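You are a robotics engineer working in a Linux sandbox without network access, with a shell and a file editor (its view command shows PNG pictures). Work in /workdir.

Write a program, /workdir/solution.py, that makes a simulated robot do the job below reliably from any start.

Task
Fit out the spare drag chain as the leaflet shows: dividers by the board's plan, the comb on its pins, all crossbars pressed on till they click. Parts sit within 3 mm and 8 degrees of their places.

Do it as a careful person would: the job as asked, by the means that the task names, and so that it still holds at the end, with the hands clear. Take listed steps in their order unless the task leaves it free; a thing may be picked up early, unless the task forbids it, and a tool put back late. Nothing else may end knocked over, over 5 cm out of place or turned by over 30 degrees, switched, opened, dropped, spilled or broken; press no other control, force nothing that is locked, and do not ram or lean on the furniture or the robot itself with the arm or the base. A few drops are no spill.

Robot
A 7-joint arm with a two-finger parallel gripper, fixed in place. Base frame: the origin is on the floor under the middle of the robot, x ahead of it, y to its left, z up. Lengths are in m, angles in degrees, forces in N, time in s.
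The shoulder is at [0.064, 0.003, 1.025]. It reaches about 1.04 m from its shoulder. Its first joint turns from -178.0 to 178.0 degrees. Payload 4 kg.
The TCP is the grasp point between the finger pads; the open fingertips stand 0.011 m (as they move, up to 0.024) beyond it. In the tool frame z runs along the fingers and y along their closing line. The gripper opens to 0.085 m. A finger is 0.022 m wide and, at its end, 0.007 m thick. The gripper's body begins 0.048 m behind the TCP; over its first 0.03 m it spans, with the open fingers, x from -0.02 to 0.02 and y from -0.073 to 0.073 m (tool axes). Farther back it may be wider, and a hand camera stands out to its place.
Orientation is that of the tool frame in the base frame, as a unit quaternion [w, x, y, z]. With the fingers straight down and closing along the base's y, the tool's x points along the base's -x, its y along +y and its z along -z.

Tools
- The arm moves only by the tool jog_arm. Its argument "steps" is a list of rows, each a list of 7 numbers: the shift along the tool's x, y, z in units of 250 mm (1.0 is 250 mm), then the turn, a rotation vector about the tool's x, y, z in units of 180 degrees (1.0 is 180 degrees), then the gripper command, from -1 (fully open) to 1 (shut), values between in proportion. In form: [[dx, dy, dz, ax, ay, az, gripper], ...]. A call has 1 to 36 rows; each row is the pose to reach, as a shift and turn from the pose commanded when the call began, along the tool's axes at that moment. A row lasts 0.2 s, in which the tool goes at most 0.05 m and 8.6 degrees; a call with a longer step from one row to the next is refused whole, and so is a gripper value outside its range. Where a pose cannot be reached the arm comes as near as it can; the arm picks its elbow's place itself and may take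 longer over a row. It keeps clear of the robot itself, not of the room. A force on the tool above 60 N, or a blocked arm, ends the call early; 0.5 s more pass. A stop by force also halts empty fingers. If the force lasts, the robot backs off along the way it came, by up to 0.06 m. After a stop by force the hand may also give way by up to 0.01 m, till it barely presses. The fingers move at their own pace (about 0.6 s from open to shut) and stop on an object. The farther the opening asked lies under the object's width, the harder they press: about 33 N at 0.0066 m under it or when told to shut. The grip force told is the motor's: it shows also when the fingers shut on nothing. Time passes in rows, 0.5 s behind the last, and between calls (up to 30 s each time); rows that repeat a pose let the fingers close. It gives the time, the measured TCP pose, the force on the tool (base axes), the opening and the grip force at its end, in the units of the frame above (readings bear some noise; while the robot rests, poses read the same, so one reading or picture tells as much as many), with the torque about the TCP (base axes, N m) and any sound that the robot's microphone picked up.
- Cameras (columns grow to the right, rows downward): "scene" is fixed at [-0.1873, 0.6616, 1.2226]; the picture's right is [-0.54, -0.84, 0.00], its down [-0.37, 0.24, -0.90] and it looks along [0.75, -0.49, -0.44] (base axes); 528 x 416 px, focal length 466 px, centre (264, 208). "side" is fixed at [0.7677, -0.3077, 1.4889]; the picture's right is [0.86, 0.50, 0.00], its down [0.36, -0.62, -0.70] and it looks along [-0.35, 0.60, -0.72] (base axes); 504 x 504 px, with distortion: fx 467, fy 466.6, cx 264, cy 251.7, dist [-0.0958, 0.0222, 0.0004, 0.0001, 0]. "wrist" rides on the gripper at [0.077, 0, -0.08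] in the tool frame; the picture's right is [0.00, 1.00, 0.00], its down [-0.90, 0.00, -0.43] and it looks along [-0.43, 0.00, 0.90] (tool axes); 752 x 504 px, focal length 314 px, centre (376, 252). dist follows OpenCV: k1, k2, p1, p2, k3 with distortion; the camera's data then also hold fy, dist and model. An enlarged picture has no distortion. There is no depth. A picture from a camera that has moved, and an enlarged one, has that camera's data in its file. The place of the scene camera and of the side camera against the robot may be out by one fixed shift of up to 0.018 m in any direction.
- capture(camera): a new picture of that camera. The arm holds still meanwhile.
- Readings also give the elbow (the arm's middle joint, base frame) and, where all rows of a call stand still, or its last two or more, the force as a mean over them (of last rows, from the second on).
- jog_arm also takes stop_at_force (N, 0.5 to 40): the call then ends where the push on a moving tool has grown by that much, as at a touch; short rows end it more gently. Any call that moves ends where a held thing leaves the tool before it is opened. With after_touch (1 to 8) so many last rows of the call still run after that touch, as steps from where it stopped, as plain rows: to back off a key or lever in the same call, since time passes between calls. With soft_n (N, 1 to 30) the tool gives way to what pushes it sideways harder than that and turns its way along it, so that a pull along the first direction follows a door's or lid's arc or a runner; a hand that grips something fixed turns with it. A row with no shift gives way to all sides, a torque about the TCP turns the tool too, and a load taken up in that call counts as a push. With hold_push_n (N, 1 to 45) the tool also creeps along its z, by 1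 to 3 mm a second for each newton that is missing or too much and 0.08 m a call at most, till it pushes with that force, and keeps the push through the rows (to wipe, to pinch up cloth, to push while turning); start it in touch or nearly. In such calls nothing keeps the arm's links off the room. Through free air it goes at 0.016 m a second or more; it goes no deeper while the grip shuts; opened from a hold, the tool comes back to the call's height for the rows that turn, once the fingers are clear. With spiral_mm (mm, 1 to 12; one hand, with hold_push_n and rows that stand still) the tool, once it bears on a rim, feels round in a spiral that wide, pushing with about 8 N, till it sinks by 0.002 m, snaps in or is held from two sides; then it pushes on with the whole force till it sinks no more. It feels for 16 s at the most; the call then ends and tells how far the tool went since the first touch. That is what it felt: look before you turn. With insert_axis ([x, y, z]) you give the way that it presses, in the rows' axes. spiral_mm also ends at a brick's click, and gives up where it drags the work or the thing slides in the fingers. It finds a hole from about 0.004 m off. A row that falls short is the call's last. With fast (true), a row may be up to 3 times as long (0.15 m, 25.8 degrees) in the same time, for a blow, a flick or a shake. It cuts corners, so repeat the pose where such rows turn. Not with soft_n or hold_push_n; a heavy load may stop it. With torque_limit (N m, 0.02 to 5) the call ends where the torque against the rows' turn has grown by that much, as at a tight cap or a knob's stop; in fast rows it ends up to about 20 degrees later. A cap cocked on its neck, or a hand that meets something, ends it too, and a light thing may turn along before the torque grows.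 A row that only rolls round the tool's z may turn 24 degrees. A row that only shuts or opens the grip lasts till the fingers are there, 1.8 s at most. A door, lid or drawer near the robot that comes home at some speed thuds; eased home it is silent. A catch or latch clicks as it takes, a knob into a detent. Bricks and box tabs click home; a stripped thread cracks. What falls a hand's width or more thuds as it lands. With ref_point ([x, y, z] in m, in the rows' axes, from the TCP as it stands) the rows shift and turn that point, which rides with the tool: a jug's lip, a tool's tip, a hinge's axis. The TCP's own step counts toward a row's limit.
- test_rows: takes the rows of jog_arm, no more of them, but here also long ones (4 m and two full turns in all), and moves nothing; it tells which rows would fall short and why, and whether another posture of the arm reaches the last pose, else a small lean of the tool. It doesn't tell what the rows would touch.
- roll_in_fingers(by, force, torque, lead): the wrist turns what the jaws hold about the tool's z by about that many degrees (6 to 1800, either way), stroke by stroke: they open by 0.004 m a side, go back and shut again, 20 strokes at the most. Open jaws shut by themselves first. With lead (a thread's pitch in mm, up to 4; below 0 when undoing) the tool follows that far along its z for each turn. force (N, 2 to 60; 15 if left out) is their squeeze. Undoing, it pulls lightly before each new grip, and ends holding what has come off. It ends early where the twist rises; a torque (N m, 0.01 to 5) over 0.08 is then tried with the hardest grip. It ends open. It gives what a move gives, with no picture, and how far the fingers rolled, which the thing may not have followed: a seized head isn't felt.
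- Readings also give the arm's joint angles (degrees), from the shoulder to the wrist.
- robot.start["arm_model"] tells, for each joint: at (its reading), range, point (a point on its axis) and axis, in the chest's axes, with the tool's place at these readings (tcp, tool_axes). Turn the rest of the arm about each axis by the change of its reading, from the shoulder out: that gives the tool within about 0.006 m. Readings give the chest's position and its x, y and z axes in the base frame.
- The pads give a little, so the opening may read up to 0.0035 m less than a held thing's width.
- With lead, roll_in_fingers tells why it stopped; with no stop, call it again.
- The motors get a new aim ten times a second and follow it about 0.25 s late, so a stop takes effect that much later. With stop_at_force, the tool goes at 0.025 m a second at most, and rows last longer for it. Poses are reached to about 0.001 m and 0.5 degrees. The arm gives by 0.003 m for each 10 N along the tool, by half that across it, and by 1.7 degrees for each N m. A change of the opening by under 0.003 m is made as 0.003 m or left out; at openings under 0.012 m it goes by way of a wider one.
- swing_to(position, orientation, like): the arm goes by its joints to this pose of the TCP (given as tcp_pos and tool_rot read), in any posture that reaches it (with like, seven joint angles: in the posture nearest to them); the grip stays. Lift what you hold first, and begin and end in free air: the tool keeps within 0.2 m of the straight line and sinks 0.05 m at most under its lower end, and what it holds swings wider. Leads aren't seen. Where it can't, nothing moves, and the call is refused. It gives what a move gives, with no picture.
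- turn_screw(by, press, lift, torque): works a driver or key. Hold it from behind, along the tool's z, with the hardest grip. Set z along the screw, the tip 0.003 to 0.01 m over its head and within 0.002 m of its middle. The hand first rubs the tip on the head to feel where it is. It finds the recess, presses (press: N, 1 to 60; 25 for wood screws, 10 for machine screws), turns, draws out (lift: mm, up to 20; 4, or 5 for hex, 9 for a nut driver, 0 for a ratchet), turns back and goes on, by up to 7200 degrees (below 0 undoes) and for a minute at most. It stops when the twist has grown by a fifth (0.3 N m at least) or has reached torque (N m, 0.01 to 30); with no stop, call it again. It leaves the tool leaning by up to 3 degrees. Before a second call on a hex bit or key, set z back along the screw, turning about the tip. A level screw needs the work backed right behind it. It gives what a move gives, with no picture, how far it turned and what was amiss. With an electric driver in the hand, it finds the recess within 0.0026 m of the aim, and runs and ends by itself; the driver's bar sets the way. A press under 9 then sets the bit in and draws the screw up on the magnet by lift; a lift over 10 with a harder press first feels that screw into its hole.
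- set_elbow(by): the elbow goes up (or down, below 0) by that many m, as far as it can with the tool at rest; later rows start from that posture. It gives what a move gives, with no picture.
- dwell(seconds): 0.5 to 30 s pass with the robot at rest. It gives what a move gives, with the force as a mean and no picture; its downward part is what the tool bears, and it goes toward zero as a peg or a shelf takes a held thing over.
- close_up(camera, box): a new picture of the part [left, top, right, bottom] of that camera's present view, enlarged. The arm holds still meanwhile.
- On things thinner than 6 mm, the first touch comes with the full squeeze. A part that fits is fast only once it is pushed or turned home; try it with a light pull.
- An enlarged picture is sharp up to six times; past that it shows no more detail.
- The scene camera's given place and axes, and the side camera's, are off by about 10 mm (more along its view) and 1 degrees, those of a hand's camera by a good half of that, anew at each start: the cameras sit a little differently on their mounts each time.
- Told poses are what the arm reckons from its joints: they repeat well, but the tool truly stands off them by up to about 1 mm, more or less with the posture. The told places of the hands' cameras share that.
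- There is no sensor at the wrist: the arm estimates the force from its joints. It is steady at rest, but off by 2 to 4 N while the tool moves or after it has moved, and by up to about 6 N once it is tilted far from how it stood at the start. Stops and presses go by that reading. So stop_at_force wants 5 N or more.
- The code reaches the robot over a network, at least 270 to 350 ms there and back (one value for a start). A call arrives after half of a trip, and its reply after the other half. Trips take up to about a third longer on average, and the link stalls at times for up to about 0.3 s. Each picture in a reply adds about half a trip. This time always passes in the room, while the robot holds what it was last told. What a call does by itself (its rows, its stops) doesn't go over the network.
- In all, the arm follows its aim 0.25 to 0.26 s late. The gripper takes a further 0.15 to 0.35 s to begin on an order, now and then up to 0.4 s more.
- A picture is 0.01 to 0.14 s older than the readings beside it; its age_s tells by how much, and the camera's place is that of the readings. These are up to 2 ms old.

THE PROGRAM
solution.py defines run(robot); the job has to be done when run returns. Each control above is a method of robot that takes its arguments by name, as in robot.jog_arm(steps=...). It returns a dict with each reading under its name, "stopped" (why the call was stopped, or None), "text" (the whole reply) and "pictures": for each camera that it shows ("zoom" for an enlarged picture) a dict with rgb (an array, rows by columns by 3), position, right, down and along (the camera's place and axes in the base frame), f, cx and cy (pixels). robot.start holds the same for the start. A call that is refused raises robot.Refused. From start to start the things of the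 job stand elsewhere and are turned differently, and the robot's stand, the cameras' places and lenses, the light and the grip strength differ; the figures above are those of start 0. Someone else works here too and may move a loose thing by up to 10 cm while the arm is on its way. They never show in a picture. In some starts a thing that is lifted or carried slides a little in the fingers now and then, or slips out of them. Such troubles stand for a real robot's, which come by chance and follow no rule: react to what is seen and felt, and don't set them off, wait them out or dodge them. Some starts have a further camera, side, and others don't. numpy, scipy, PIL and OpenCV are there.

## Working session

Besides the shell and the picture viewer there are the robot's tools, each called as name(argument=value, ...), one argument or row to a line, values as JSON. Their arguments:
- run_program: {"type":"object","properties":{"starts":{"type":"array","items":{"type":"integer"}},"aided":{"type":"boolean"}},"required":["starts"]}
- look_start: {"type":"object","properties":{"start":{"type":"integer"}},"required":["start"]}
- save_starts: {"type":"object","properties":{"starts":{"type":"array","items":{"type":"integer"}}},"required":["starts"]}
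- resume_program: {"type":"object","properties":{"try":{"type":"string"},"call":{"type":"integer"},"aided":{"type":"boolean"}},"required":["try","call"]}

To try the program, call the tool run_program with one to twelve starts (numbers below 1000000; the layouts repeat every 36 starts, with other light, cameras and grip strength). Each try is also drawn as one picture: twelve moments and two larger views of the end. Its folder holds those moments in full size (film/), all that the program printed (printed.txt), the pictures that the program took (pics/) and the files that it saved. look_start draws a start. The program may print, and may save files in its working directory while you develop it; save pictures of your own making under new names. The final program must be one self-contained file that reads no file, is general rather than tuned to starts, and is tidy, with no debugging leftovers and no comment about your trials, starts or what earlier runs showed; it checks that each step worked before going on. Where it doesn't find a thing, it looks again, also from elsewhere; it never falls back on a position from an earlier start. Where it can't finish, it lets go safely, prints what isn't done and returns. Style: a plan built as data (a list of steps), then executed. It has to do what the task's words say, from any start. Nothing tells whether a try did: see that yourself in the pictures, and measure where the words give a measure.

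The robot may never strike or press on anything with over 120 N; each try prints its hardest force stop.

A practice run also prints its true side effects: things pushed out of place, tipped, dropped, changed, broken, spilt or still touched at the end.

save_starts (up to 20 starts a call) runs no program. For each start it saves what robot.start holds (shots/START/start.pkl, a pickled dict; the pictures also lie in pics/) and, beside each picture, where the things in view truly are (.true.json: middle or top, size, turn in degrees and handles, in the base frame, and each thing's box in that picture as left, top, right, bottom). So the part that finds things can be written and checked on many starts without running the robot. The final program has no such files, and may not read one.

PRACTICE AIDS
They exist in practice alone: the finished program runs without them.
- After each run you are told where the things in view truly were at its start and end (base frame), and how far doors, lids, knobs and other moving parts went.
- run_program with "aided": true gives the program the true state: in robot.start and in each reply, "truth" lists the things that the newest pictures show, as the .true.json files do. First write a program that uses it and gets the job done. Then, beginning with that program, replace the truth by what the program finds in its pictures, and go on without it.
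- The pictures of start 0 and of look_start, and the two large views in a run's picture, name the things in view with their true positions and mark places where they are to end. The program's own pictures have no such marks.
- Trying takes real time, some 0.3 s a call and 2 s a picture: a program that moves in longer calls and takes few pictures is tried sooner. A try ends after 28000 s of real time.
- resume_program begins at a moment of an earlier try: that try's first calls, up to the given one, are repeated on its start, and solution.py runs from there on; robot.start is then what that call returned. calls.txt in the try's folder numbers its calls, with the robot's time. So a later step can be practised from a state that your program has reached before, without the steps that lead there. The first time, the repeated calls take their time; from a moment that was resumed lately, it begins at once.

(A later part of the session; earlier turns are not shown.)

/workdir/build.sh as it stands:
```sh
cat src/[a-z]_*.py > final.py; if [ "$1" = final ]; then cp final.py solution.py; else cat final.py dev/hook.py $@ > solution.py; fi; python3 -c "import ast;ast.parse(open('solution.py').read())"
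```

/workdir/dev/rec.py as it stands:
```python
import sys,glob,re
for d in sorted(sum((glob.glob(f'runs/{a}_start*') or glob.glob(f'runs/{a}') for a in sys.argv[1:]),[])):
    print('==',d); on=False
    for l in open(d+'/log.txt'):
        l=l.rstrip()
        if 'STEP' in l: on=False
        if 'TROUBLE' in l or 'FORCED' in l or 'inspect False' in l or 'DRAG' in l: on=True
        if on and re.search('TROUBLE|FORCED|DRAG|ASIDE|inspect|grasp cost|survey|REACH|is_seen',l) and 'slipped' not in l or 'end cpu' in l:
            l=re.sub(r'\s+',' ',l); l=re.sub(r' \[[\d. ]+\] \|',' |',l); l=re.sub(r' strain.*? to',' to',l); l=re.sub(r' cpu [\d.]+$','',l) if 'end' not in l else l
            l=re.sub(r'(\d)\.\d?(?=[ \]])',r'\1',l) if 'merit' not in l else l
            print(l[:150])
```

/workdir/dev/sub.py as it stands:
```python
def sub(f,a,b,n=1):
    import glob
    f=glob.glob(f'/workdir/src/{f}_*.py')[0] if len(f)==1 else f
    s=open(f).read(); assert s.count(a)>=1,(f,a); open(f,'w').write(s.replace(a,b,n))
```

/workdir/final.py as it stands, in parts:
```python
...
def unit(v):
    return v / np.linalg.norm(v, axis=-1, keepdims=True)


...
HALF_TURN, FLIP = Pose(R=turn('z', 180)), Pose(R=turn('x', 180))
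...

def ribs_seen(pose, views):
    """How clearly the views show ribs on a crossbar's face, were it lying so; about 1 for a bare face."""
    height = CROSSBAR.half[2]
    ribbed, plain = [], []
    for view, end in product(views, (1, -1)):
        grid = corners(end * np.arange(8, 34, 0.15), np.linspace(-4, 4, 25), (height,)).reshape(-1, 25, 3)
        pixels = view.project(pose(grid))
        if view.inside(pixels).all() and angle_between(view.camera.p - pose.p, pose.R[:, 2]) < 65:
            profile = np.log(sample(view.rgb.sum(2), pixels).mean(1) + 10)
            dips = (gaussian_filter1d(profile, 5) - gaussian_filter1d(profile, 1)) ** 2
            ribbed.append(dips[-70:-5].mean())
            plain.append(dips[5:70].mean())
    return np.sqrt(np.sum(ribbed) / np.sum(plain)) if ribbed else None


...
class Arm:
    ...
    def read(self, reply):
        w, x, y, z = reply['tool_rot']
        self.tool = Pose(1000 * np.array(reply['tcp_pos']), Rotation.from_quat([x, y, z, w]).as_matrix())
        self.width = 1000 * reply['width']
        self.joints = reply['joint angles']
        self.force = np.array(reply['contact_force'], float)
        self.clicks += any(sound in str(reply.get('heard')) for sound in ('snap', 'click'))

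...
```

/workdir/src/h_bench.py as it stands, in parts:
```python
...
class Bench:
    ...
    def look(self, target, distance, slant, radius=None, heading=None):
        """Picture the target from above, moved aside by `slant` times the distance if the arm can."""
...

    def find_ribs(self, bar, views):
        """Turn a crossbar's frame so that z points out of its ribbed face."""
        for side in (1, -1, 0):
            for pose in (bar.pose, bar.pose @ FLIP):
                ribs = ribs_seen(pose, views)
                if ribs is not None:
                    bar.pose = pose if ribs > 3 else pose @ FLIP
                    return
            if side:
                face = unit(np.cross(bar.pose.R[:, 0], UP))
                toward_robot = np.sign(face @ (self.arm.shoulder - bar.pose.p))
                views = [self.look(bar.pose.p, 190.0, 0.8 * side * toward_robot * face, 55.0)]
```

```bash
cd /workdir && awk -F'[][ ]' '$2>=372 && $2<=440' runs/029_start5/log.txt | sed 's/the force on the tool changed.*got//' | cut -c1-200; cat dev/show.py; grep -h ribs runs/0[12]*/log.txt | awk '{print $NF}' | sort -n | uniq -c | tr '\n' ';' | tr -s ' '
```

```text
[372 736s]     ribs 0.9
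[372 736s] inspect True crossbar [ 18.8 -74.9   5.5] yaw 99.7 pitch 0.0 roll 180.0 [0.   0.62 0.82 0.91 0.82 0.18 0.29 0.88 0.88 0.67 0.88 0.67 0.88 0.67]  |true-est [-0.3  0.6 -0.3] yaw 10 tilt 180
[372 736s]     grasp cost 28.0 w 76.0/85 pad 82 skew 0 lean 20/45 head 103/-103 strain 0.0/0.0 to [-125.   -85.     9.4] yaw -90.0 pitch 0.0 roll -115.0 cpu 3.3
[374 748s]     pick crossbar [ 0.4  1.2 -0.7] [-0.1  0.1 -0. ] merit 0.92  |true-est [-1.4 -0.1 -0.9] yaw 10 tilt 180
[380 757s]     shut 76.0 [ 19.9 -74.4   6.5] yaw -170.2 pitch -20.0 roll 179.9
[381 759s]     picked w 76.0 J [ 43.  47. -17.  93.  44.  50.  59.]
[386 772s]     push: over aim [-0.   0.3  3.7] F [-0.2 -3.   6. ]
[393 783s]     ribs None
[393 783s]     ribs None
[395 787s]     ribs 2.0
[395 787s] inspect True crossbar [-128.9  -85.3    9. ] yaw 90.0 pitch 0.0 roll -90.0 [0.69 0.68 0.91]  |true-est [ 0.3  1.  -0.8] yaw -89 tilt 90
[395 787s]     grasp cost 12.1 w 76.0/85 pad 94 skew 0 lean 40/25 head -103/18 strain 0.0/0.0 to [-125.   -85.     7.9] yaw -150.0 pitch 0.0 roll -25.0 cpu 4.3
[397 796s]     pick crossbar [-0.1 -0.3 -0.9] [0.3 0.  0. ] merit 0.61  |true-est [-0.6  1.1 -1.1] yaw -89 tilt 90
[401 803s]     shut 76.0 [-126.7  -85.     9.2] yaw 0.1 pitch 40.2 roll -179.8
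[402 804s]     picked w 76.0 J [  94.   64.   35.   72.    4.   69. -118.]
[407 817s]     push: over aim [0.1 0.6 4.4] F [-1.1 -2.6  7.9]
[414 830s]     ribs 0.9
[414 830s] inspect True crossbar [-125.6  -83.7    5.7] yaw 29.4 pitch 0.0 roll -180.0 [0.88 0.95 0.68]  |true-est [-0.1  0.8 -0.5] yaw -61 tilt 180
[414 830s]     grasp cost 28.0 w 76.0/85 pad 82 skew 0 lean 20/45 head 17/-103 strain 0.0/0.0 to [-125.   -85.     9.4] yaw -90.0 pitch 0.0 roll -115.0 cpu 3.6
[416 840s]     pick crossbar [-0.1  0.6 -0.7] [-0.4  0.  -0. ] merit 0.93  |true-est [-0.3  1.4 -1.2] yaw -61 tilt 180
[422 849s]     shut 76.0 [-126.1  -84.6    5.8] yaw 119.3 pitch -20.0 roll 180.0
[423 851s]     picked w 76.0 J [57. 59. -7. 62. 10. 79.  9.]
[428 864s]     push: over aim [-0.   0.4  3.2] F [ 0.3 -2.1  7.7]
[435 875s]     ribs None
[435 875s]     ribs None
[437 878s]     ribs 2.6
[437 878s] inspect True crossbar [-129.6  -85.2    9.1] yaw 90.0 pitch -0.0 roll -90.0 [0.69 0.49 0.91]  |true-est [ 1.   0.9 -0.9] yaw -91 tilt 90
[437 878s]     grasp cost 11.9 w 76.0/85 pad 102 skew 0 lean 40/25 head -103/18 strain 0.0/0.0 to [-125.   -85.     7.9] yaw -150.0 pitch 0.0 roll -25.0 cpu 4.3
[439 887s]     pick crossbar [-0.  -0.1 -1.1] [ 0.4 -0.   0. ] merit 0.61  |true-est [-0.1  0.9 -1. ] yaw -91 tilt 90
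exec(open('dev/lib.py').read())
R=Run(sys.argv[1]); cols=int(sys.argv[2]); sc=float(sys.argv[3]); ims=[]
for n in map(int,sys.argv[4:]):
    v=R.view(n); im=v.rgb.copy()
    cs=[c for c in R.C if n in c['views']]
    if cs and not os.environ.get('RAW'):
        c=max(cs,key=lambda c:c['merit']); kind,g,vs,S=R.call(c); pose=Pose(*c['pose'])
        pts,nn,e,f=match_outline(kind,pose,v,S,1.0)
        for p,ok in zip(v.project(pose(pts)),f): cv2.circle(im,(int(round(p[0])),int(round(p[1]))),1 if sc>0.7 else 2,(0,255,0) if ok else (255,0,0),-1)
    if os.environ.get('CROP'): im=im[:,126:626]
    im=cv2.resize(im,None,fx=sc,fy=sc,interpolation=cv2.INTER_AREA).clip(0,255).astype(np.uint8); cv2.putText(im,str(n),(3,14),0,0.5,(255,0,0),1); ims.append(im)
save('m',tile(ims,cols))
 55 None; 1 0.7; 6 0.9; 8 1.0; 8 1.1; 2 1.2; 3 1.3; 2 2.0; 1 2.2; 1 2.4; 1 2.5; 1 2.6; 1 2.9; 1 4.0; 1 5.0; 1 5.8; 1 7.9; 1 8.4; 2 8.8; 1 9.2; 1 9.3; 1 10.2; 1 10.6; 1 10.7; 1 10.8; 2 10.9; 3 11.2; 1 11.3; 1 11.4; 2 11.5; 1 11.6; 2 11.7; 2 12.1; 2 12.2; 2 12.3; 1 12.4; 2 12.5; 1 12.8; 2 13.0; 1 13.2; 2 13.4; 1 13.5; 1 13.7; 1 13.9; 2 14.1; 1 14.2; 3 14.3; 2 14.4; 2 14.5; 2 14.6; 1 14.9; 2 15.0; 2 15.2; 1 15.3; 1 15.4; 4 15.5; 1 15.6; 1 15.7; 2 15.8; 1 16.2; 2 16.3; 1 16.5; 1 16.6; 1 16.8; 1 17.1; 1 17.2; 1 17.4; 1 17.6; 1 17.7; 1 17.9; 1 18.5; 1 18.7; 1 18.9; 1 19.1; 2 19.5; 1 21.1; 1 21.4; 2 21.7; 1 21.8; 1 22.0; 1 22.5; 1 23.5; 1 23.7; 1 23.9; 1 24.0; 1 24.3; 1 24.4; 1 24.8; 1 25.6; 1 25.8; 1 26.2; 1 26.4; 1 26.8; 1 27.1; 1 27.3; 1 27.6; 1 28.5; 1 29.0; 1 29.2; 1 29.5; 1 30.0; 1 30.2; 1 30.6; 1 31.5; 1 31.6; 1 31.7; 1 32.4; 1 32.9; 1 33.1; 1 35.5; 1 38.1; 1 38.2; 1 48.0;
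```

```bash
cd /workdir && grep -H ribs runs/0[12]*/log.txt | awk '$NF!="None" && $NF>1.5 && $NF<8' ; RAW=1 python3 dev/show.py 029_start5 3 0.66 391 393 395 433 435 437; cat dev/lib.py
```

```text
runs/022_start10/log.txt:[466 853s]     ribs 5.0
runs/022_start10/log.txt:[511 938s]     ribs 7.9
runs/022_start10/log.txt:[556 1019s]     ribs 5.8
runs/022_start35/log.txt:[500 902s]     ribs 4.0
runs/029_start5/log.txt:[395 787s]     ribs 2.0
runs/029_start5/log.txt:[437 878s]     ribs 2.6
runs/029_start5/log.txt:[478 970s]     ribs 2.5
runs/029_start5/log.txt:[520 1064s]     ribs 2.0
runs/029_start5/log.txt:[561 1154s]     ribs 2.4
runs/029_start5/log.txt:[605 1247s]     ribs 2.9
runs/029_start5/log.txt:[648 1338s]     ribs 2.2
import glob,time,pickle,json,os,sys
exec(''.join(open(f).read() for f in sorted(glob.glob('src/[a-z]_*.py'))))
def things(i):
    T={}
    for f in glob.glob(f'shots/{i%36}/pics/*.true.json'):
        for t in json.load(open(f))['things']: T[(t['name'],tuple(t['centre']))]=t
    return list(T.values())
def true_kit(i):
    d=[t for t in things(i) if 'divider' in t['name']]
    R=turn('z',d[0]['yaw']); p=np.mean([t['centre'] for t in d],0)*1000-R@vec(-240,5,15)
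    return Pose(p,R)
LOGS={int(f.split('start')[1].split('/')[0]):f for f in sorted(glob.glob('runs/01[12]_start*/log.pkl'))}
def loadlog(i):
    L=pickle.load(open(LOGS[i],'rb')); return L,Pose(*L['kit']),Pose(*L['mount'])
def save(name,im): cv2.imwrite('pics/'+name+'.png',np.clip(im,0,255).astype(np.uint8)[:,:,::-1])
def tile(ims,cols):
    h=max(i.shape[0] for i in ims); w=max(i.shape[1] for i in ims)
    M=np.zeros((h*((len(ims)+cols-1)//cols),w*cols,3),np.float32)
    for k,i in enumerate(ims): M[k//cols*h:k//cols*h+i.shape[0],k%cols*w:k%cols*w+i.shape[1]]=i
    return M
def pic(path,mount=Pose()):
    d=json.load(open(path[:-4]+'.json')); d['rgb']=cv2.imread(path)[:,:,::-1].copy(); return View(d,mount)
np.set_printoptions(suppress=True,linewidth=200,precision=2)
def recal(i):
    f=f'dev/cache{i}.pkl'
    L,kit,mount=loadlog(i)
    if not os.path.exists(f):
        vs=[View(L[t],mount) for t in ['cal0','cal1','cal2','cal3','survey','barsA','combA','combB']]
        k2,m2,sh=fit_labels(vs,[kit]*len(vs),Pose(),True); pickle.dump((k2.p,k2.R,m2.p,m2.R),open(f,'wb'))
    a,b,c,d=pickle.load(open(f,'rb')); return L,Pose(a,b),Pose(c,d)
def overlay(kind,pose,v,solids,r=50,size=320):
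    c=v.project(pose.p); s=r/v.scale(pose.p); k=size/2/s
    im=cv2.warpAffine(v.rgb,np.array([[k,0,size/2-c[0]*k],[0,k,size/2-c[1]*k]]),(size,size),flags=cv2.INTER_CUBIC)
    pts,n,e,f=match_outline(kind,pose,v,solids,1.0)
    for p,ok in zip(v.project(pose(pts)),f):
        q=(p-c)*k+size/2; cv2.circle(im,(int(round(q[0])),int(round(q[1]))),1,(0,255,0) if ok else (255,0,0),-1)
    return im
def desc(kit,pose):
    q=kit.inv()@pose; return f"{q.p.round(1)} yaw {azimuth(q.R[:,0]):.1f} tilt {angle_between(q.R[:,2],UP):.1f}"
KINDS=(DIVIDER,COMB,CROSSBAR); KIND={k.name:k for k in KINDS}
class Run:
    def __init__(s,name):
        s.dir=f'runs/{name}' if os.path.isdir(f'runs/{name}') else glob.glob(f'runs/{name}*')[0]; s.V,s.C=pickle.load(open(s.dir+'/dev.pkl','rb')); s.F=dict(zip([v['n'] for v in s.V],sorted(glob.glob(s.dir+'/pics/*_zoom.json'),key=lambda f:int(f.split('/')[-1].split('_')[0])))); s.V={v['n']:v for v in s.V}
        ns=list(s.V)[5:8]; s.gains=white_balance([s.view(n) for n in ns],s.kit(list(s.V)[9]))
    def view(s,n):
        d=s.V[n]; f=s.F[n][:-5]; p=json.load(open(f+'.json')); p['rgb']=cv2.imread(f+'.png')[:,:,::-1].copy()
        w=max(d['width'],0); v=View(p,Pose(*d['mount']),fingers(w,w).at(Pose(*d['tool']))); v.n=n; v.gains=getattr(s,'gains',1.0); return v
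    def kit(s,n): return Pose(*s.V[n]['kit'])
    def call(s,c): return KIND[c['kind']],Pose(*c['guess']),[s.view(n) for n in c['views']],Clutter(Solids((Pose(*p),h) for p,h in c['solids']),Solids((Pose(*p),h) for p,h in c.get('twins',[])))
```

View /workdir/pics/m.png

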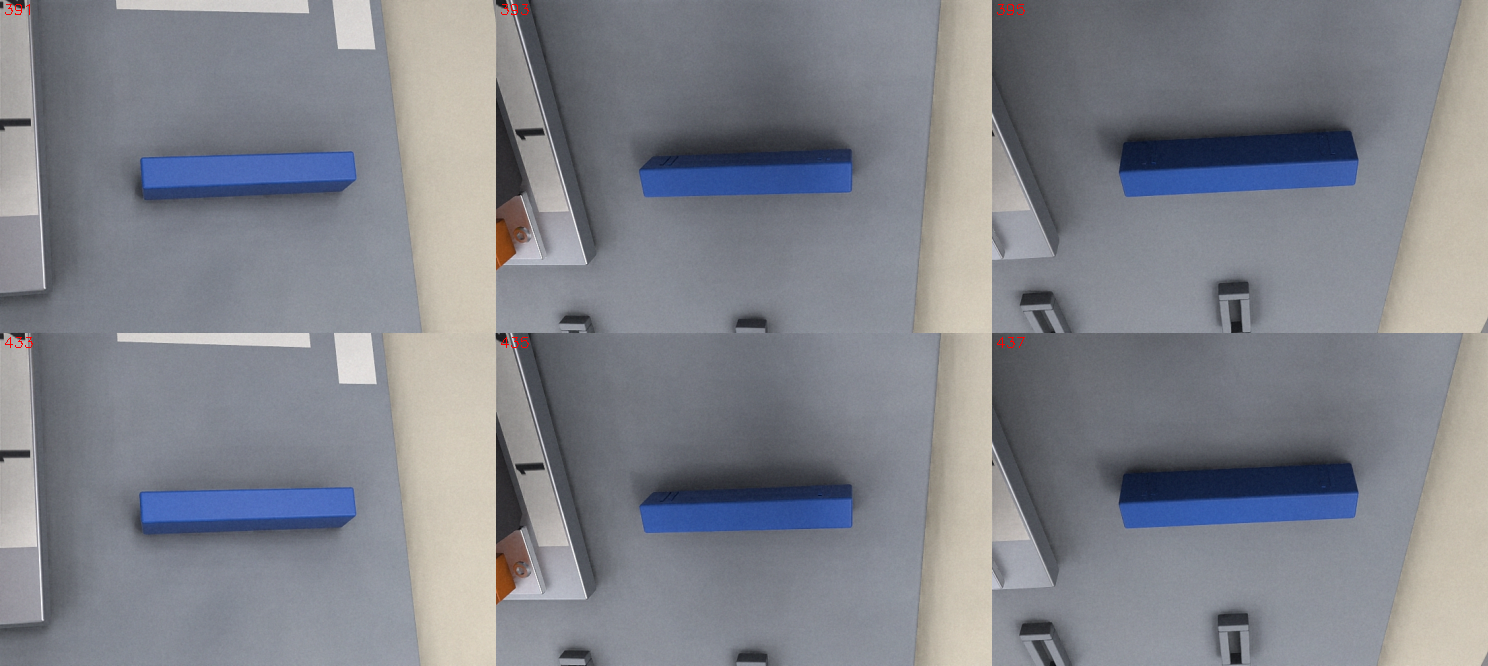

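```bash
cd /workdir && python3 - <<'E'
exec(open('dev/sub.py').read())
s=open('src/h_bench.py').read()
i=s.index("    def find_ribs(")
s=s[:i]+'''    def find_ribs(self, bar, views):
        """Turn a crossbar's frame so that z points out of its ribbed face.

        Ribs show poorly in the shade, so the faces of a bar that lies on its side are compared."""
        poses = (bar.pose, bar.pose @ FLIP)
        ribs = [ribs_seen(pose, views) for pose in poses]
        for pose in poses:
            if abs(pose.R[2, 2]) < 0.7 and max(ribs) < 4:
                views = [self.look(pose.p, 190.0, 0.8 * unit(pose.R[:, 2] * (1, 1, 0)), 55.0)]
                ribs = np.maximum(ribs, [ribs_seen(pose, views) for pose in poses])
        bar.pose = poses[np.argmax([seen or FAINTEST_RIBS for seen in ribs])]
'''
open('src/h_bench.py','w').write(s)
sub('e', '''def ribs_seen(pose, views):
    """How clearly the views show ribs on a crossbar's face, were it lying so; about 1 for a bare face."""''','''FAINTEST_RIBS = 1.8


def ribs_seen(pose, views):
    """How clearly the views show ribs on a crossbar's face, were it lying so: about 1 for a bare face,
    0 for one out of sight."""''')
sub('e', "if ribbed else None", "if ribbed else 0.0")
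E
python3 dev/rec.py 029_start1 029_start2 029_start6 | cut -c1-150
```

```text
== runs/029_start1
[215 422s] FORCED DROP row 11 of 15 [-148 49 108] yaw 90 pitch -20 roll -179.8
[225 443s] inspect True comb [-149 40 28] yaw 90 pitch 0 roll 0 |true-est [ 0 -0 -0] yaw -179 tilt 0
[249 491s] FORCED DROP row 10 of 16 [-108 40 128] yaw 90 pitch -0 roll -180.0
[259 511s] inspect False crossbar [ -1 -25 9] yaw -0 pitch 8 roll -19 |true-est [-30 13 26] yaw 1 tilt 64
[277 551s] inspect False crossbar [-11 -2 11] yaw 46 pitch -0 roll 0 |true-est [-20 -9 24 ] yaw 1 tilt 64
[285 571s] inspect True crossbar [-32 -11 36] yaw 90 pitch 63 roll -1 |true-est [ 0 -1 -1] yaw 1 tilt 64
[285 571s] survey 1 crossbar [-32 -11 36] yaw 90 pitch 63 roll -1 |true-est [ 0 -1 -1] yaw 1 tilt 64
[293 586s] inspect True crossbar [-32 -10 36] yaw 90 pitch 63 roll -1 |true-est [ 0 -1 -1] yaw 1 tilt 64
[293 586s] grasp cost 28 w 10.0/26 pad 81 skew 0 lean 51/45 head -78/106 to [-125 -85 8] yaw -150 pitch 0 roll 90.0
[315 648s] inspect True crossbar [-125 -80 8] yaw 32 pitch 0 roll -90 |true-est [ 1 -0 -1] yaw -91 tilt 90
[466 936s] FORCED DROP row 4 of 11 [ 21 40 128] yaw 89 pitch 0 roll -179.9
[472 949s] inspect False crossbar [21 40 20] yaw 89 pitch 0 roll 0 |true-est [-42 -0 30] yaw -180 tilt 0
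[490 987s] inspect True crossbar [133 44 38] yaw 141 pitch 21 roll 56 |true-est [ 1 0 -0] yaw 83 tilt 62
[490 987s] survey 4 crossbar [133 44 38] yaw 141 pitch 21 roll 56 |true-est [ 1 0 -0] yaw 83 tilt 62
[498 1002s] inspect True crossbar [133 44 38] yaw 141 pitch 21 roll 56 |true-est [ 1 0 -0] yaw 83 tilt 62
[498 1002s] grasp cost 9 w 76.0/85 pad 95 skew 0 lean 30/20 head -14/-99 to [-125 -85 6] yaw 90 pitch 0 roll 15.0
[517 1042s] inspect True crossbar [-127 -84 4] yaw 90 pitch -0 roll 0 |true-est [ 0 -0 -0] yaw 0 tilt 0
[711 1385s] end cpu 100
== runs/029_start2
[183 382s] FORCED DROP row 8 of 15 [-148 39 133] yaw 90 pitch -0 roll -179.9
[193 403s] inspect True comb [-200 32 12] yaw 88 pitch -9 roll 90 |true-est [-0 0 -0] yaw -92 tilt 90
[193 403s] grasp cost 10 w 54.0/70 pad 150 skew 0 lean 37/40 head 60/64 to [-125 -85 14] yaw 90 pitch 0 roll 15.0
[214 451s] inspect True comb [-126 -85 13] yaw 90 pitch 0 roll 0 |true-est [-1 0 -1 ] yaw 1 tilt 0
[214 451s] grasp cost 0 w 16.0/32 pad 418 skew 0 lean 0/0 head -24/-21 to [-149 40 29] yaw 90 pitch 0 roll 0.0
[236 493s] is_seen_in comb [ 0.3 -0.2 -0.6] [ 1. -0.3 0.1] merit 0.85 |true-est [-0.8 0.3 0.2] yaw 0 tilt 0
[260 536s] FORCED DROP row 5 of 18 [ 57 -54 127] yaw 136 pitch -0 roll 179.9
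[270 555s] inspect True crossbar [ 95 -146 5] yaw 143 pitch -0 roll -180 |true-est [-0 0 -0] yaw -127 tilt 180
[351 719s] FORCED DROP row 12 of 15 [-65 41 121] yaw 89 pitch -0 roll -179.9
[361 738s] inspect True crossbar [-65 40 52] yaw 90 pitch -0 roll 0 |true-est [-0 0 0] yaw 0 tilt 0
[415 850s] inspect True crossbar [204 69 4] yaw 90 pitch -0 roll 0 |true-est [-0 0 -0] yaw 0 tilt 0
[496 997s] TROUBLE the crossbar is no longer where it was
[506 1018s] inspect True crossbar [349 62 -4] yaw 42 pitch -0 roll -0 |true-est [-1 1 -0] yaw 133 tilt 0
[506 1018s] grasp cost 0 w 16.0/32 pad 176 skew 0 lean 0/0 head -23/-2 to [65 40 52] yaw 90 pitch 0 roll 0.0
[528 1056s] is_seen_in crossbar [ 3.1 0.8 -1.7] [1.2 0.4 0.3] merit 0.78 |true-est [-0.1 1. -0.6] yaw -180 tilt 0
[536 1069s] inspect True crossbar [64 43 51] yaw 90 pitch -0 roll 0 |true-est [-0 1 -1 ] yaw -180 tilt 0
[536 1069s] grasp cost 0 w 16.0/32 pad 242 skew 0 lean 0/0 head -1/-2 to [65 40 52] yaw 90 pitch 0 roll 0.0
[558 1104s] is_seen_in crossbar [-0.3 0.3 -0.4] [ 0.3 0.4 -0.2] merit 0.77 |true-est [-0.6 0.3 0.1] yaw -180 tilt 0
[640 1251s] end cpu 81
== runs/029_start6
[349 685s] FORCED DROP row 3 of 12 [100 51 128] yaw 105 pitch 0 roll -179.9
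[355 696s] inspect False crossbar [100 51 20] yaw 105 pitch 0 roll 0 |true-est [111 18 -15] yaw -142 tilt 0
[373 741s] inspect True crossbar [210 68 5] yaw 128 pitch 0 roll 0 |true-est [ 1 0 -0] yaw -142 tilt 0
[373 741s] survey 4 crossbar [210 68 5] yaw 128 pitch 0 roll 0 |true-est [ 1 0 -0] yaw -142 tilt 0
[381 756s] inspect True crossbar [210 68 5 ] yaw 128 pitch 0 roll 0 |true-est [ 1 0 -0] yaw -142 tilt 0
[438 868s] FORCED DROP row 17 of 24 [ 65 39 120] yaw 90 pitch 0 roll -179.8
[448 890s] inspect True crossbar [108 45 53] yaw 67 pitch 7 roll 2 |true-est [-0 0 -1] yaw 158 tilt 9
[448 890s] grasp cost 0 w 16.0/32 pad 143 skew 0 lean 4/5 head -24/-7 to [65 40 52] yaw 90 pitch 0 roll 0.0
[468 926s] is_seen_in crossbar [0.3 0.4 0.3] [ 1.4 0.2 -0. ] merit 0.79 |true-est [-0.2 0.4 -0.6] yaw -180 tilt 0
[543 1061s] end cpu 59
```

```bash
cd /workdir && sh build.sh
```

```text
(no output)
```

run_program(
  starts=[12,15,16,18,19,21,22,32],
  aided=true,
)

```text
start 12: the program ran to its end; ended at 908 s after 473 calls; force stops 0; side effects: none; picture: runs/030_start12/film.png
truly, at the start (base frame, m): yellow divider middle [0.301, 0.661, 0.764], turned -45.0 degrees; yellow divider middle [0.265, 0.696, 0.764], turned -45.0 degrees; yellow divider middle [0.24, 0.601, 0.764], turned -45.0 degrees; yellow divider middle [0.205, 0.636, 0.764], turned -45.0 degrees; yellow divider middle [0.18, 0.541, 0.764], turned -45.0 degrees; yellow divider middle [0.145, 0.576, 0.764], turned -45.0 degrees; strain relief comb middle [0.289, 0.467, 0.762], turned -178.0 degrees; blue crossbar middle [0.559, 0.333, 0.754], turned 137.0 degrees; blue crossbar middle [0.652, 0.368, 0.754], turned 131.0 degrees; blue crossbar middle [0.64, 0.192, 0.745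], turned -25.0 degrees; blue crossbar middle [0.416, 0.29, 0.754], turned -16.0 degrees; blue crossbar middle [0.52, 0.23, 0.754], turned -45.0 degrees; blue crossbar middle [0.547, 0.169, 0.754], turned 71.0 degrees; chain kit board middle [0.389, 0.445, 0.748], turned -45.0 degrees; spare drag chain middle [0.417, 0.474, 0.775], turned -45.0 degrees
truly, at the end (base frame, m): yellow divider middle [0.41, 0.497, 0.778], turned -45.0 degrees; yellow divider middle [0.332, 0.543, 0.778], turned -45.0 degrees; yellow divider middle [0.487, 0.389, 0.778], turned -45.0 degrees; yellow divider middle [0.425, 0.451, 0.778], turned -46.0 degrees; yellow divider middle [0.348, 0.558, 0.778], turned -45.0 degrees; yellow divider middle [0.503, 0.405, 0.778], turned -44.0 degrees; strain relief comb middle [0.313, 0.579, 0.778], turned 135.0 degrees; blue crossbar middle [0.433, 0.458, 0.801], turned 135.0 degrees; blue crossbar middle [0.495, 0.397, 0.801], turned 135.0 degrees; blue crossbar middle [0.464, 0.428, 0.801], turned -45.0 degrees; blue crossbar middle [0.34, 0.551, 0.801], turned -45.0 degrees; blue crossbar middle [0.371, 0.52, 0.801], turned -44.0 degrees; blue crossbar middle [0.402, 0.489, 0.801], turned 135.0 degrees; spare drag chain middle [0.417, 0.474, 0.775], turned -45.0 degrees; chain kit board middle [0.389, 0.446, 0.748], turned -45.0 degrees; chain leaflet middle [0.648, 0.674, 0.873], turned -50.0 degrees
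Trying again: the crossbar is no longer where it was.
The drag chain is fitted out.

start 15: the program ran to its end; ended at 863 s after 450 calls; force stops 0; side effects: none; picture: runs/030_start15/film.png
truly, at the start (base frame, m): yellow divider middle [0.23, 0.59, 0.764], turned -45.0 degrees; yellow divider middle [0.194, 0.626, 0.764], turned -45.0 degrees; yellow divider middle [0.17, 0.53, 0.764], turned -45.0 degrees; yellow divider middle [0.134, 0.566, 0.764], turned -45.0 degrees; yellow divider middle [0.11, 0.47, 0.764], turned -45.0 degrees; yellow divider middle [0.074, 0.506, 0.764], turned -45.0 degrees; strain relief comb middle [0.218, 0.344, 0.762], turned 42.0 degrees; blue crossbar middle [0.513, 0.279, 0.754], turned -45.0 degrees; blue crossbar middle [0.541, 0.251, 0.754], turned -45.0 degrees; blue crossbar middle [0.579, 0.174, 0.751], turned 166.0 degrees; blue crossbar middle [0.363, 0.177, 0.754], turned 171.0 degrees; blue crossbar middle [0.41, 0.109, 0.754], turned -135.0 degrees; blue crossbar middle [0.538, 0.093, 0.745], turned 54.0 degrees; spare drag chain middle [0.346, 0.403, 0.775], turned -45.0 degrees; chain kit board middle [0.318, 0.375, 0.748], turned -45.0 degrees; chain leaflet middle [0.57, 0.542, 0.873], turned -39.0 degrees
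truly, at the end (base frame, m): yellow divider middle [0.339, 0.426, 0.778], turned -45.0 degrees; yellow divider middle [0.262, 0.473, 0.778], turned -45.0 degrees; yellow divider middle [0.416, 0.319, 0.778], turned -45.0 degrees; yellow divider middle [0.354, 0.381, 0.778], turned -45.0 degrees; yellow divider middle [0.278, 0.488, 0.778], turned -45.0 degrees; yellow divider middle [0.431, 0.334, 0.778], turned -45.0 degrees; strain relief comb middle [0.241, 0.509, 0.778], turned -45.0 degrees; blue crossbar middle [0.362, 0.388, 0.801], turned -45.0 degrees; blue crossbar middle [0.393, 0.357, 0.801], turned -45.0 degrees; blue crossbar middle [0.424, 0.326, 0.801], turned 135.0 degrees; blue crossbar middle [0.269, 0.48, 0.801], turned 135.0 degrees; blue crossbar middle [0.3, 0.449, 0.801], turned 135.0 degrees; blue crossbar middle [0.331, 0.419, 0.801], turned 135.0 degrees; spare drag chain middle [0.347, 0.403, 0.775], turned -45.0 degrees; chain kit board middle [0.318, 0.375, 0.748], turned -45.0 degrees; chain leaflet middle [0.57, 0.542, 0.873], turned -39.0 degrees
The drag chain is fitted out.

start 16: the program ran to its end; ended at 1155 s after 582 calls; force stops 0; side effects: none; picture: runs/030_start16/film.png
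truly, at the start (base frame, m): yellow divider middle [0.336, 0.555, 0.764], turned -45.0 degrees; yellow divider middle [0.301, 0.59, 0.764], turned -45.0 degrees; yellow divider middle [0.276, 0.495, 0.764], turned -45.0 degrees; yellow divider middle [0.24, 0.53, 0.764], turned -45.0 degrees; yellow divider middle [0.216, 0.435, 0.764], turned -45.0 degrees; yellow divider middle [0.18, 0.47, 0.764], turned -45.0 degrees; strain relief comb middle [0.223, 0.351, 0.762], turned -5.0 degrees; blue crossbar middle [0.619, 0.244, 0.754], turned -45.0 degrees; blue crossbar middle [0.647, 0.216, 0.754], turned -45.0 degrees; blue crossbar middle [0.675, 0.187, 0.754], turned -45.0 degrees; blue crossbar middle [0.437, 0.08, 0.745], turned 32.0 degrees; blue crossbar middle [0.575, 0.134, 0.754], turned 145.0 degrees; blue crossbar middle [0.641, 0.083, 0.751], turned 47.0 degrees; chain kit board middle [0.424, 0.339, 0.748], turned -45.0 degrees; spare drag chain middle [0.453, 0.368, 0.775], turned -45.0 degrees; green hose plug middle [0.786, 0.142, 0.747], turned -45.0 degrees
truly, at the end (base frame, m): yellow divider middle [0.445, 0.391, 0.778], turned -45.0 degrees; yellow divider middle [0.368, 0.437, 0.778], turned -45.0 degrees; yellow divider middle [0.46, 0.345, 0.778], turned -45.0 degrees; yellow divider middle [0.538, 0.298, 0.778], turned 134.0 degrees; yellow divider middle [0.384, 0.453, 0.778], turned -45.0 degrees; yellow divider middle [0.522, 0.283, 0.778], turned -45.0 degrees; strain relief comb middle [0.347, 0.473, 0.778], turned -45.0 degrees; blue crossbar middle [0.468, 0.352, 0.801], turned -45.0 degrees; blue crossbar middle [0.499, 0.322, 0.801], turned -45.0 degrees; blue crossbar middle [0.53, 0.291, 0.801], turned -45.0 degrees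; blue crossbar middle [0.376, 0.445, 0.801], turned 135.0 degrees; blue crossbar middle [0.406, 0.414, 0.801], turned 135.0 degrees; blue crossbar middle [0.437, 0.383, 0.801], turned 135.0 degrees; spare drag chain middle [0.453, 0.368, 0.775], turned -45.0 degrees; chain kit board middle [0.424, 0.34, 0.748], turned -45.0 degrees; chain leaflet middle [0.608, 0.541, 0.873], turned -42.0 degrees
Trying again: a divider slipped out of the fingers.
Trying again: a divider slipped out of the fingers.
Trying again: a divider slipped out of the fingers.
Trying again: a crossbar slipped out of the fingers.
The drag chain is fitted out.

start 18: the program ran to its end; ended at 945 s after 489 calls; force stops 0; side effects: none; picture: runs/030_start18/film.png
truly, at the start (base frame, m): yellow divider middle [0.301, 0.59, 0.764], turned -45.0 degrees; yellow divider middle [0.265, 0.626, 0.764], turned -45.0 degrees; yellow divider middle [0.24, 0.53, 0.764], turned -45.0 degrees; yellow divider middle [0.205, 0.566, 0.764], turned -45.0 degrees; yellow divider middle [0.18, 0.47, 0.764], turned -45.0 degrees; yellow divider middle [0.145, 0.506, 0.764], turned -45.0 degrees; strain relief comb middle [0.201, 0.417, 0.762], turned 51.0 degrees; blue crossbar middle [0.583, 0.279, 0.754], turned -45.0 degrees; blue crossbar middle [0.689, 0.316, 0.751], turned -4.0 degrees; blue crossbar middle [0.638, 0.195, 0.754], turned -79.0 degrees; blue crossbar middle [0.445, 0.24, 0.754], turned 74.0 degrees; blue crossbar middle [0.52, 0.159, 0.754], turned -45.0 degrees; blue crossbar middle [0.587, 0.106, 0.751], turned 1.0 degrees; spare drag chain middle [0.417, 0.403, 0.775], turned -45.0 degrees; chain kit board middle [0.389, 0.375, 0.748], turned -45.0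 degrees; chain leaflet middle [0.527, 0.642, 0.873], turned -40.0 degrees
truly, at the end (base frame, m): yellow divider middle [0.409, 0.427, 0.778], turned -45.0 degrees; yellow divider middle [0.332, 0.473, 0.778], turned -45.0 degrees; yellow divider middle [0.487, 0.319, 0.778], turned -45.0 degrees; yellow divider middle [0.426, 0.38, 0.778], turned -45.0 degrees; yellow divider middle [0.348, 0.488, 0.778], turned -45.0 degrees; yellow divider middle [0.502, 0.335, 0.778], turned -45.0 degrees; strain relief comb middle [0.312, 0.509, 0.778], turned -45.0 degrees; blue crossbar middle [0.433, 0.388, 0.801], turned -45.0 degrees; blue crossbar middle [0.494, 0.326, 0.801], turned -46.0 degrees; blue crossbar middle [0.464, 0.357, 0.801], turned -45.0 degrees; blue crossbar middle [0.34, 0.48, 0.801], turned 135.0 degrees; blue crossbar middle [0.371, 0.45, 0.801], turned -45.0 degrees; blue crossbar middle [0.402, 0.419, 0.801], turned 134.0 degrees; spare drag chain middle [0.417, 0.403, 0.775], turned -45.0 degrees; chain kit board middle [0.389, 0.375, 0.748], turned -45.0 degrees; chain leaflet middle [0.527, 0.642, 0.873], turned -40.0 degrees
The drag chain is fitted out.

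start 19: the program ran to its end; ended at 1048 s after 556 calls; force stops 0; side effects: none; picture: runs/030_start19/film.png
truly, at the start (base frame, m): yellow divider middle [0.371, 0.661, 0.764], turned -45.0 degrees; yellow divider middle [0.336, 0.696, 0.764], turned -45.0 degrees; yellow divider middle [0.311, 0.601, 0.764], turned -45.0 degrees; yellow divider middle [0.276, 0.636, 0.764], turned -45.0 degrees; yellow divider middle [0.251, 0.541, 0.764], turned -45.0 degrees; yellow divider middle [0.216, 0.576, 0.764], turned -45.0 degrees; strain relief comb middle [0.303, 0.516, 0.762], turned 28.0 degrees; blue crossbar middle [0.653, 0.36, 0.754], turned 137.0 degrees; blue crossbar middle [0.682, 0.322, 0.754], turned -45.0 degrees; blue crossbar middle [0.773, 0.267, 0.745], turned 159.0 degrees; blue crossbar middle [0.533, 0.273, 0.754], turned 57.0 degrees; blue crossbar middle [0.532, 0.189, 0.754], turned -176.0 degrees; blue crossbar middle [0.662, 0.15, 0.745], turned 157.0 degrees; chain kit board middle [0.46, 0.445, 0.748], turned -45.0 degrees; spare drag chain middle [0.488, 0.474, 0.775], turned -45.0 degrees
truly, at the end (base frame, m): yellow divider middle [0.481, 0.497, 0.778], turned -45.0 degrees; yellow divider middle [0.404, 0.543, 0.778], turned -46.0 degrees; yellow divider middle [0.558, 0.389, 0.778], turned -45.0 degrees; yellow divider middle [0.497, 0.451, 0.778], turned -45.0 degrees; yellow divider middle [0.42, 0.559, 0.778], turned -45.0 degrees; yellow divider middle [0.573, 0.404, 0.778], turned -45.0 degrees; strain relief comb middle [0.383, 0.579, 0.778], turned -45.0 degrees; blue crossbar middle [0.504, 0.459, 0.801], turned 135.0 degrees; blue crossbar middle [0.535, 0.428, 0.801], turned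 -45.0 degrees; blue crossbar middle [0.565, 0.397, 0.801], turned 135.0 degrees; blue crossbar middle [0.442, 0.52, 0.801], turned 135.0 degrees; blue crossbar middle [0.411, 0.551, 0.801], turned -45.0 degrees; blue crossbar middle [0.473, 0.49, 0.801], turned 135.0 degrees; spare drag chain middle [0.488, 0.474, 0.775], turned -45.0 degrees; chain kit board middle [0.46, 0.446, 0.748], turned -45.0 degrees; chain leaflet middle [0.747, 0.635, 0.873], turned -59.0 degrees
Trying again: the crossbar is no longer where it was.
Trying again: a crossbar slipped out of the fingers.
Trying again: the crossbar did not click.
The drag chain is fitted out.

start 21: the program ran to its end; ended at 828 s after 443 calls; force stops 0; side effects: none; picture: runs/030_start21/film.png
truly, at the start (base frame, m): yellow divider middle [0.301, 0.661, 0.764], turned -45.0 degrees; yellow divider middle [0.265, 0.697, 0.764], turned -45.0 degrees; yellow divider middle [0.24, 0.601, 0.764], turned -45.0 degrees; yellow divider middle [0.205, 0.636, 0.764], turned -45.0 degrees; yellow divider middle [0.18, 0.541, 0.764], turned -45.0 degrees; yellow divider middle [0.145, 0.576, 0.764], turned -45.0 degrees; strain relief comb middle [0.254, 0.429, 0.762], turned -12.0 degrees; blue crossbar middle [0.583, 0.35, 0.754], turned -45.0 degrees; blue crossbar middle [0.636, 0.349, 0.754], turned -51.0 degrees; blue crossbar middle [0.695, 0.32, 0.754], turned -61.0 degrees; blue crossbar middle [0.491, 0.258, 0.754], turned -45.0 degrees; blue crossbar middle [0.538, 0.21, 0.754], turned -7.0 degrees; blue crossbar middle [0.595, 0.139, 0.745], turned -79.0 degrees; chain kit board middle [0.389, 0.445, 0.748], turned -45.0 degrees; spare drag chain middle [0.417, 0.474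, 0.775], turned -45.0 degrees
truly, at the end (base frame, m): yellow divider middle [0.41, 0.497, 0.778], turned -45.0 degrees; yellow divider middle [0.332, 0.543, 0.778], turned -45.0 degrees; yellow divider middle [0.487, 0.389, 0.778], turned -45.0 degrees; yellow divider middle [0.425, 0.45, 0.778], turned -45.0 degrees; yellow divider middle [0.348, 0.559, 0.778], turned -45.0 degrees; yellow divider middle [0.503, 0.405, 0.778], turned -46.0 degrees; strain relief comb middle [0.312, 0.58, 0.778], turned -45.0 degrees; blue crossbar middle [0.433, 0.459, 0.801], turned -45.0 degrees; blue crossbar middle [0.464, 0.428, 0.801], turned -45.0 degrees; blue crossbar middle [0.494, 0.397, 0.801], turned -45.0 degrees; blue crossbar middle [0.34, 0.551, 0.801], turned -45.0 degrees; blue crossbar middle [0.371, 0.52, 0.801], turned -45.0 degrees; blue crossbar middle [0.402, 0.489, 0.801], turned -45.0 degrees; spare drag chain middle [0.417, 0.474, 0.775], turned -45.0 degrees; chain kit board middle [0.389, 0.446, 0.748], turned -45.0 degrees; chain leaflet middle [0.674, 0.634, 0.873], turned -37.0 degrees
The drag chain is fitted out.

start 22: the program ran to its end; ended at 859 s after 457 calls; force stops 0; side effects: none; picture: runs/030_start22/film.png
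truly, at the start (base frame, m): yellow divider middle [0.442, 0.59, 0.764], turned -45.0 degrees; yellow divider middle [0.407, 0.626, 0.764], turned -45.0 degrees; yellow divider middle [0.382, 0.53, 0.764], turned -45.0 degrees; yellow divider middle [0.346, 0.566, 0.764], turned -45.0 degrees; yellow divider middle [0.322, 0.47, 0.764], turned -45.0 degrees; yellow divider middle [0.286, 0.506, 0.764], turned -45.0 degrees; strain relief comb middle [0.473, 0.346, 0.762], turned 69.0 degrees; blue crossbar middle [0.725, 0.279, 0.754], turned -45.0 degrees; blue crossbar middle [0.753, 0.251, 0.754], turned -45.0 degrees; blue crossbar middle [0.769, 0.172, 0.754], turned 42.0 degrees; blue crossbar middle [0.528, 0.211, 0.754], turned 44.0 degrees; blue crossbar middle [0.661, 0.159, 0.754], turned -45.0 degrees; blue crossbar middle [0.637, 0.054, 0.754], turned -17.0 degrees; chain kit board middle [0.53, 0.375, 0.748], turned -45.0 degrees; spare drag chain middle [0.559, 0.403, 0.775], turned -45.0 degrees
truly, at the end (base frame, m): yellow divider middle [0.551, 0.427, 0.778], turned -45.0 degrees; yellow divider middle [0.474, 0.472, 0.778], turned -46.0 degrees; yellow divider middle [0.628, 0.318, 0.778], turned -45.0 degrees; yellow divider middle [0.567, 0.38, 0.778], turned -45.0 degrees; yellow divider middle [0.489, 0.489, 0.778], turned -45.0 degrees; yellow divider middle [0.643, 0.334, 0.778], turned -45.0 degrees; strain relief comb middle [0.454, 0.509, 0.778], turned -45.0 degrees; blue crossbar middle [0.574, 0.388, 0.801], turned -45.0 degrees; blue crossbar middle [0.636, 0.326, 0.801], turned -44.0 degrees; blue crossbar middle [0.605, 0.357, 0.801], turned 135.0 degrees; blue crossbar middle [0.482, 0.48, 0.801], turned -45.0 degrees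; blue crossbar middle [0.543, 0.419, 0.801], turned -45.0 degrees; blue crossbar middle [0.513, 0.449, 0.801], turned 135.0 degrees; spare drag chain middle [0.559, 0.403, 0.775], turned -45.0 degrees; chain kit board middle [0.53, 0.375, 0.748], turned -45.0 degrees; chain leaflet middle [0.733, 0.64, 0.873], turned -37.0 degrees
The drag chain is fitted out.

start 32: the program ran to its end; ended at 959 s after 492 calls; force stops 0; side effects: none; picture: runs/030_start32/film.png
truly, at the start (base frame, m): yellow divider middle [0.336, 0.484, 0.764], turned -45.0 degrees; yellow divider middle [0.301, 0.52, 0.764], turned -45.0 degrees; yellow divider middle [0.276, 0.424, 0.764], turned -45.0 degrees; yellow divider middle [0.24, 0.46, 0.764], turned -45.0 degrees; yellow divider middle [0.216, 0.364, 0.764], turned -45.0 degrees; yellow divider middle [0.18, 0.4, 0.764], turned -45.0 degrees; strain relief comb middle [0.244, 0.313, 0.762], turned 97.0 degrees; blue crossbar middle [0.647, 0.254, 0.754], turned 56.0 degrees; blue crossbar middle [0.663, 0.173, 0.754], turned -49.0 degrees; blue crossbar middle [0.686, 0.032, 0.745], turned -5.0 degrees; blue crossbar middle [0.517, 0.088, 0.754], turned -46.0 degrees; blue crossbar middle [0.555, 0.053, 0.754], turned -45.0 degrees; blue crossbar middle [0.614, -0.018, 0.751], turned 25.0 degrees; green hose plug middle [0.786, 0.071, 0.747], turned -45.0 degrees; green hose plug middle [0.818, 0.039, 0.747], turned -45.0 degrees; red hose plug middle [0.849, 0.008, 0.747], turned -45.0 degrees
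truly, at the end (base frame, m): yellow divider middle [0.446, 0.32, 0.778], turned -45.0 degrees; yellow divider middle [0.368, 0.367, 0.778], turned -45.0 degrees; yellow divider middle [0.522, 0.212, 0.778], turned -45.0 degrees; yellow divider middle [0.46, 0.274, 0.778], turned -45.0 degrees; yellow divider middle [0.383, 0.383, 0.778], turned -45.0 degrees; yellow divider middle [0.537, 0.228, 0.778], turned -45.0 degrees; strain relief comb middle [0.347, 0.403, 0.778], turned 135.0 degrees; blue crossbar middle [0.53, 0.22, 0.801], turned 135.0 degrees; blue crossbar middle [0.468, 0.282, 0.801], turned -45.0 degrees; blue crossbar middle [0.499, 0.251, 0.801], turned 135.0 degrees; blue crossbar middle [0.376, 0.374, 0.801], turned -45.0 degrees; blue crossbar middle [0.406, 0.343, 0.801], turned -45.0 degrees; blue crossbar middle [0.437, 0.313, 0.801], turned 135.0 degrees; spare drag chain middle [0.453, 0.297, 0.775], turned -45.0 degrees; chain kit board middle [0.424, 0.269, 0.748], turned -45.0 degrees; chain leaflet middle [0.604, 0.548, 0.873], turned -43.0 degrees
The drag chain is fitted out.
```

```bash
cd /workdir; python3 dev/rec.py 030_start16 030_start19 | cut -c1-150; grep -n "STEP press" runs/030_start19/log.txt; grep -c -i "snap\|click" runs/030_start*/log.txt
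```

```text
== runs/030_start16
[95 214s] inspect True divider [-215 89 15] yaw -0 pitch -0 roll -0 |true-est [ 0 -0 -1] yaw -0 tilt 0
[95 214s] grasp cost 0 w 4.0/20 pad 462 skew 0 lean 0/0 head 71/90 to [-21 51 29] yaw 0 pitch 0 roll 0.0
[115 250s] is_seen_in divider [-0.3 -0.3 -0. ] [-1.2 0.6 -0.6] merit 0.96 |true-est [-0.1 -0.3 -1.1] yaw -0 tilt 0
[139 295s] inspect True divider [-238 23 5] yaw 173 pitch -1 roll 105 |true-est [-0 -0 0] yaw 173 tilt 75
[139 295s] grasp cost 28 w 24.0/40 pad 32 skew 0 lean 2/15 head -29/-114 to [-215 -80 9] yaw 90 pitch 0 roll 90.0
[159 364s] inspect True divider [-215 5 15] yaw -0 pitch -0 roll -0 |true-est [ 0 -0 -0] yaw -0 tilt 0
[159 364s] grasp cost 0 w 4.0/20 pad 462 skew 0 lean 0/0 head 68/94 to [21 29 29] yaw 0 pitch 0 roll 0.0
[179 405s] inspect True divider [-215 2 15] yaw 0 pitch -0 roll 13 |true-est [ 0 -0 -0] yaw -0 tilt 13
[179 405s] grasp cost 0 w 4.0/20 pad 441 skew 0 lean 14/5 head 68/94 to [21 29 29] yaw 0 pitch 0 roll 0.0
[222 473s] is_seen_in divider [-0.7 -0. 0. ] [-0.7 0.4 -0.5] merit 0.97 |true-est [-0.2 -0.5 -1.1] yaw -0 tilt 0
[384 802s] inspect True crossbar [251 -39 5] yaw 100 pitch -0 roll 0 |true-est [-0 0 -0] yaw -170 tilt 0
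[384 802s] grasp cost 0 w 16.0/32 pad 198 skew 0 lean 0/0 head 41/-5 to [-65 40 52] yaw 90 pitch 0 roll 0.0
[406 840s] is_seen_in crossbar [-0.6 0.5 -0.8] [0.6 0.3 0.5] merit 0.80 |true-est [-0.1 -0.3 0.5] yaw 180 tilt 0
[582 1154s] end cpu 101
== runs/030_start19
[255 504s] TROUBLE the crossbar is no longer where it was
[261 515s] inspect False crossbar [174 -70 4] yaw 12 pitch 0 roll -0 |true-est [ 76 -38 0 ] yaw 112 tilt 0
[279 551s] inspect True crossbar [ 251 -108 5] yaw 21 pitch 0 roll 0 |true-est [-1 -0 -0] yaw 112 tilt 0
[279 551s] survey 4 crossbar [ 251 -108 5] yaw 21 pitch 0 roll 0 |true-est [-1 -0 -0] yaw 112 tilt 0
[287 567s] inspect True crossbar [ 251 -107 4] yaw 21 pitch 0 roll 0 |true-est [-1 -0 -0] yaw 112 tilt 0
[287 567s] grasp cost 0 w 16.0/32 pad 198 skew 0 lean 0/0 head -44/-9 to [-65 40 52] yaw 90 pitch 0 roll 0.0
[307 607s] inspect True crossbar [ 251 -107 5] yaw 20 pitch 0 roll 0 |true-est [-1 0 -0] yaw 111 tilt 0
[307 607s] grasp cost 0 w 16.0/32 pad 198 skew 0 lean 0/0 head -45/-9 to [-65 40 52] yaw 90 pitch 0 roll 0.0
[327 643s] is_seen_in crossbar [ 0.2 -0.2 -0.2] [-0.7 0. 0.2] merit 0.80 |true-est [-0.9 -0.3 0.1] yaw -180 tilt 0
[556 1048s] end cpu 58
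97:[241 471s] STEP press crossbar [-109.   40.   53.]
136:[327 643s] STEP press crossbar [-65.  40.  53.]
154:[365 716s] STEP press crossbar [-22.  40.  53.]
190:[446 853s] STEP press crossbar [22. 40. 53.]
206:[479 910s] STEP press crossbar [65. 40. 53.]
225:[520 986s] STEP press crossbar [109.  40.  53.]
runs/030_start12/log.txt:6
runs/030_start15/log.txt:6
runs/030_start16/log.txt:6
runs/030_start18/log.txt:6
runs/030_start19/log.txt:6
runs/030_start21/log.txt:6
runs/030_start22/log.txt:6
runs/030_start32/log.txt:6
```

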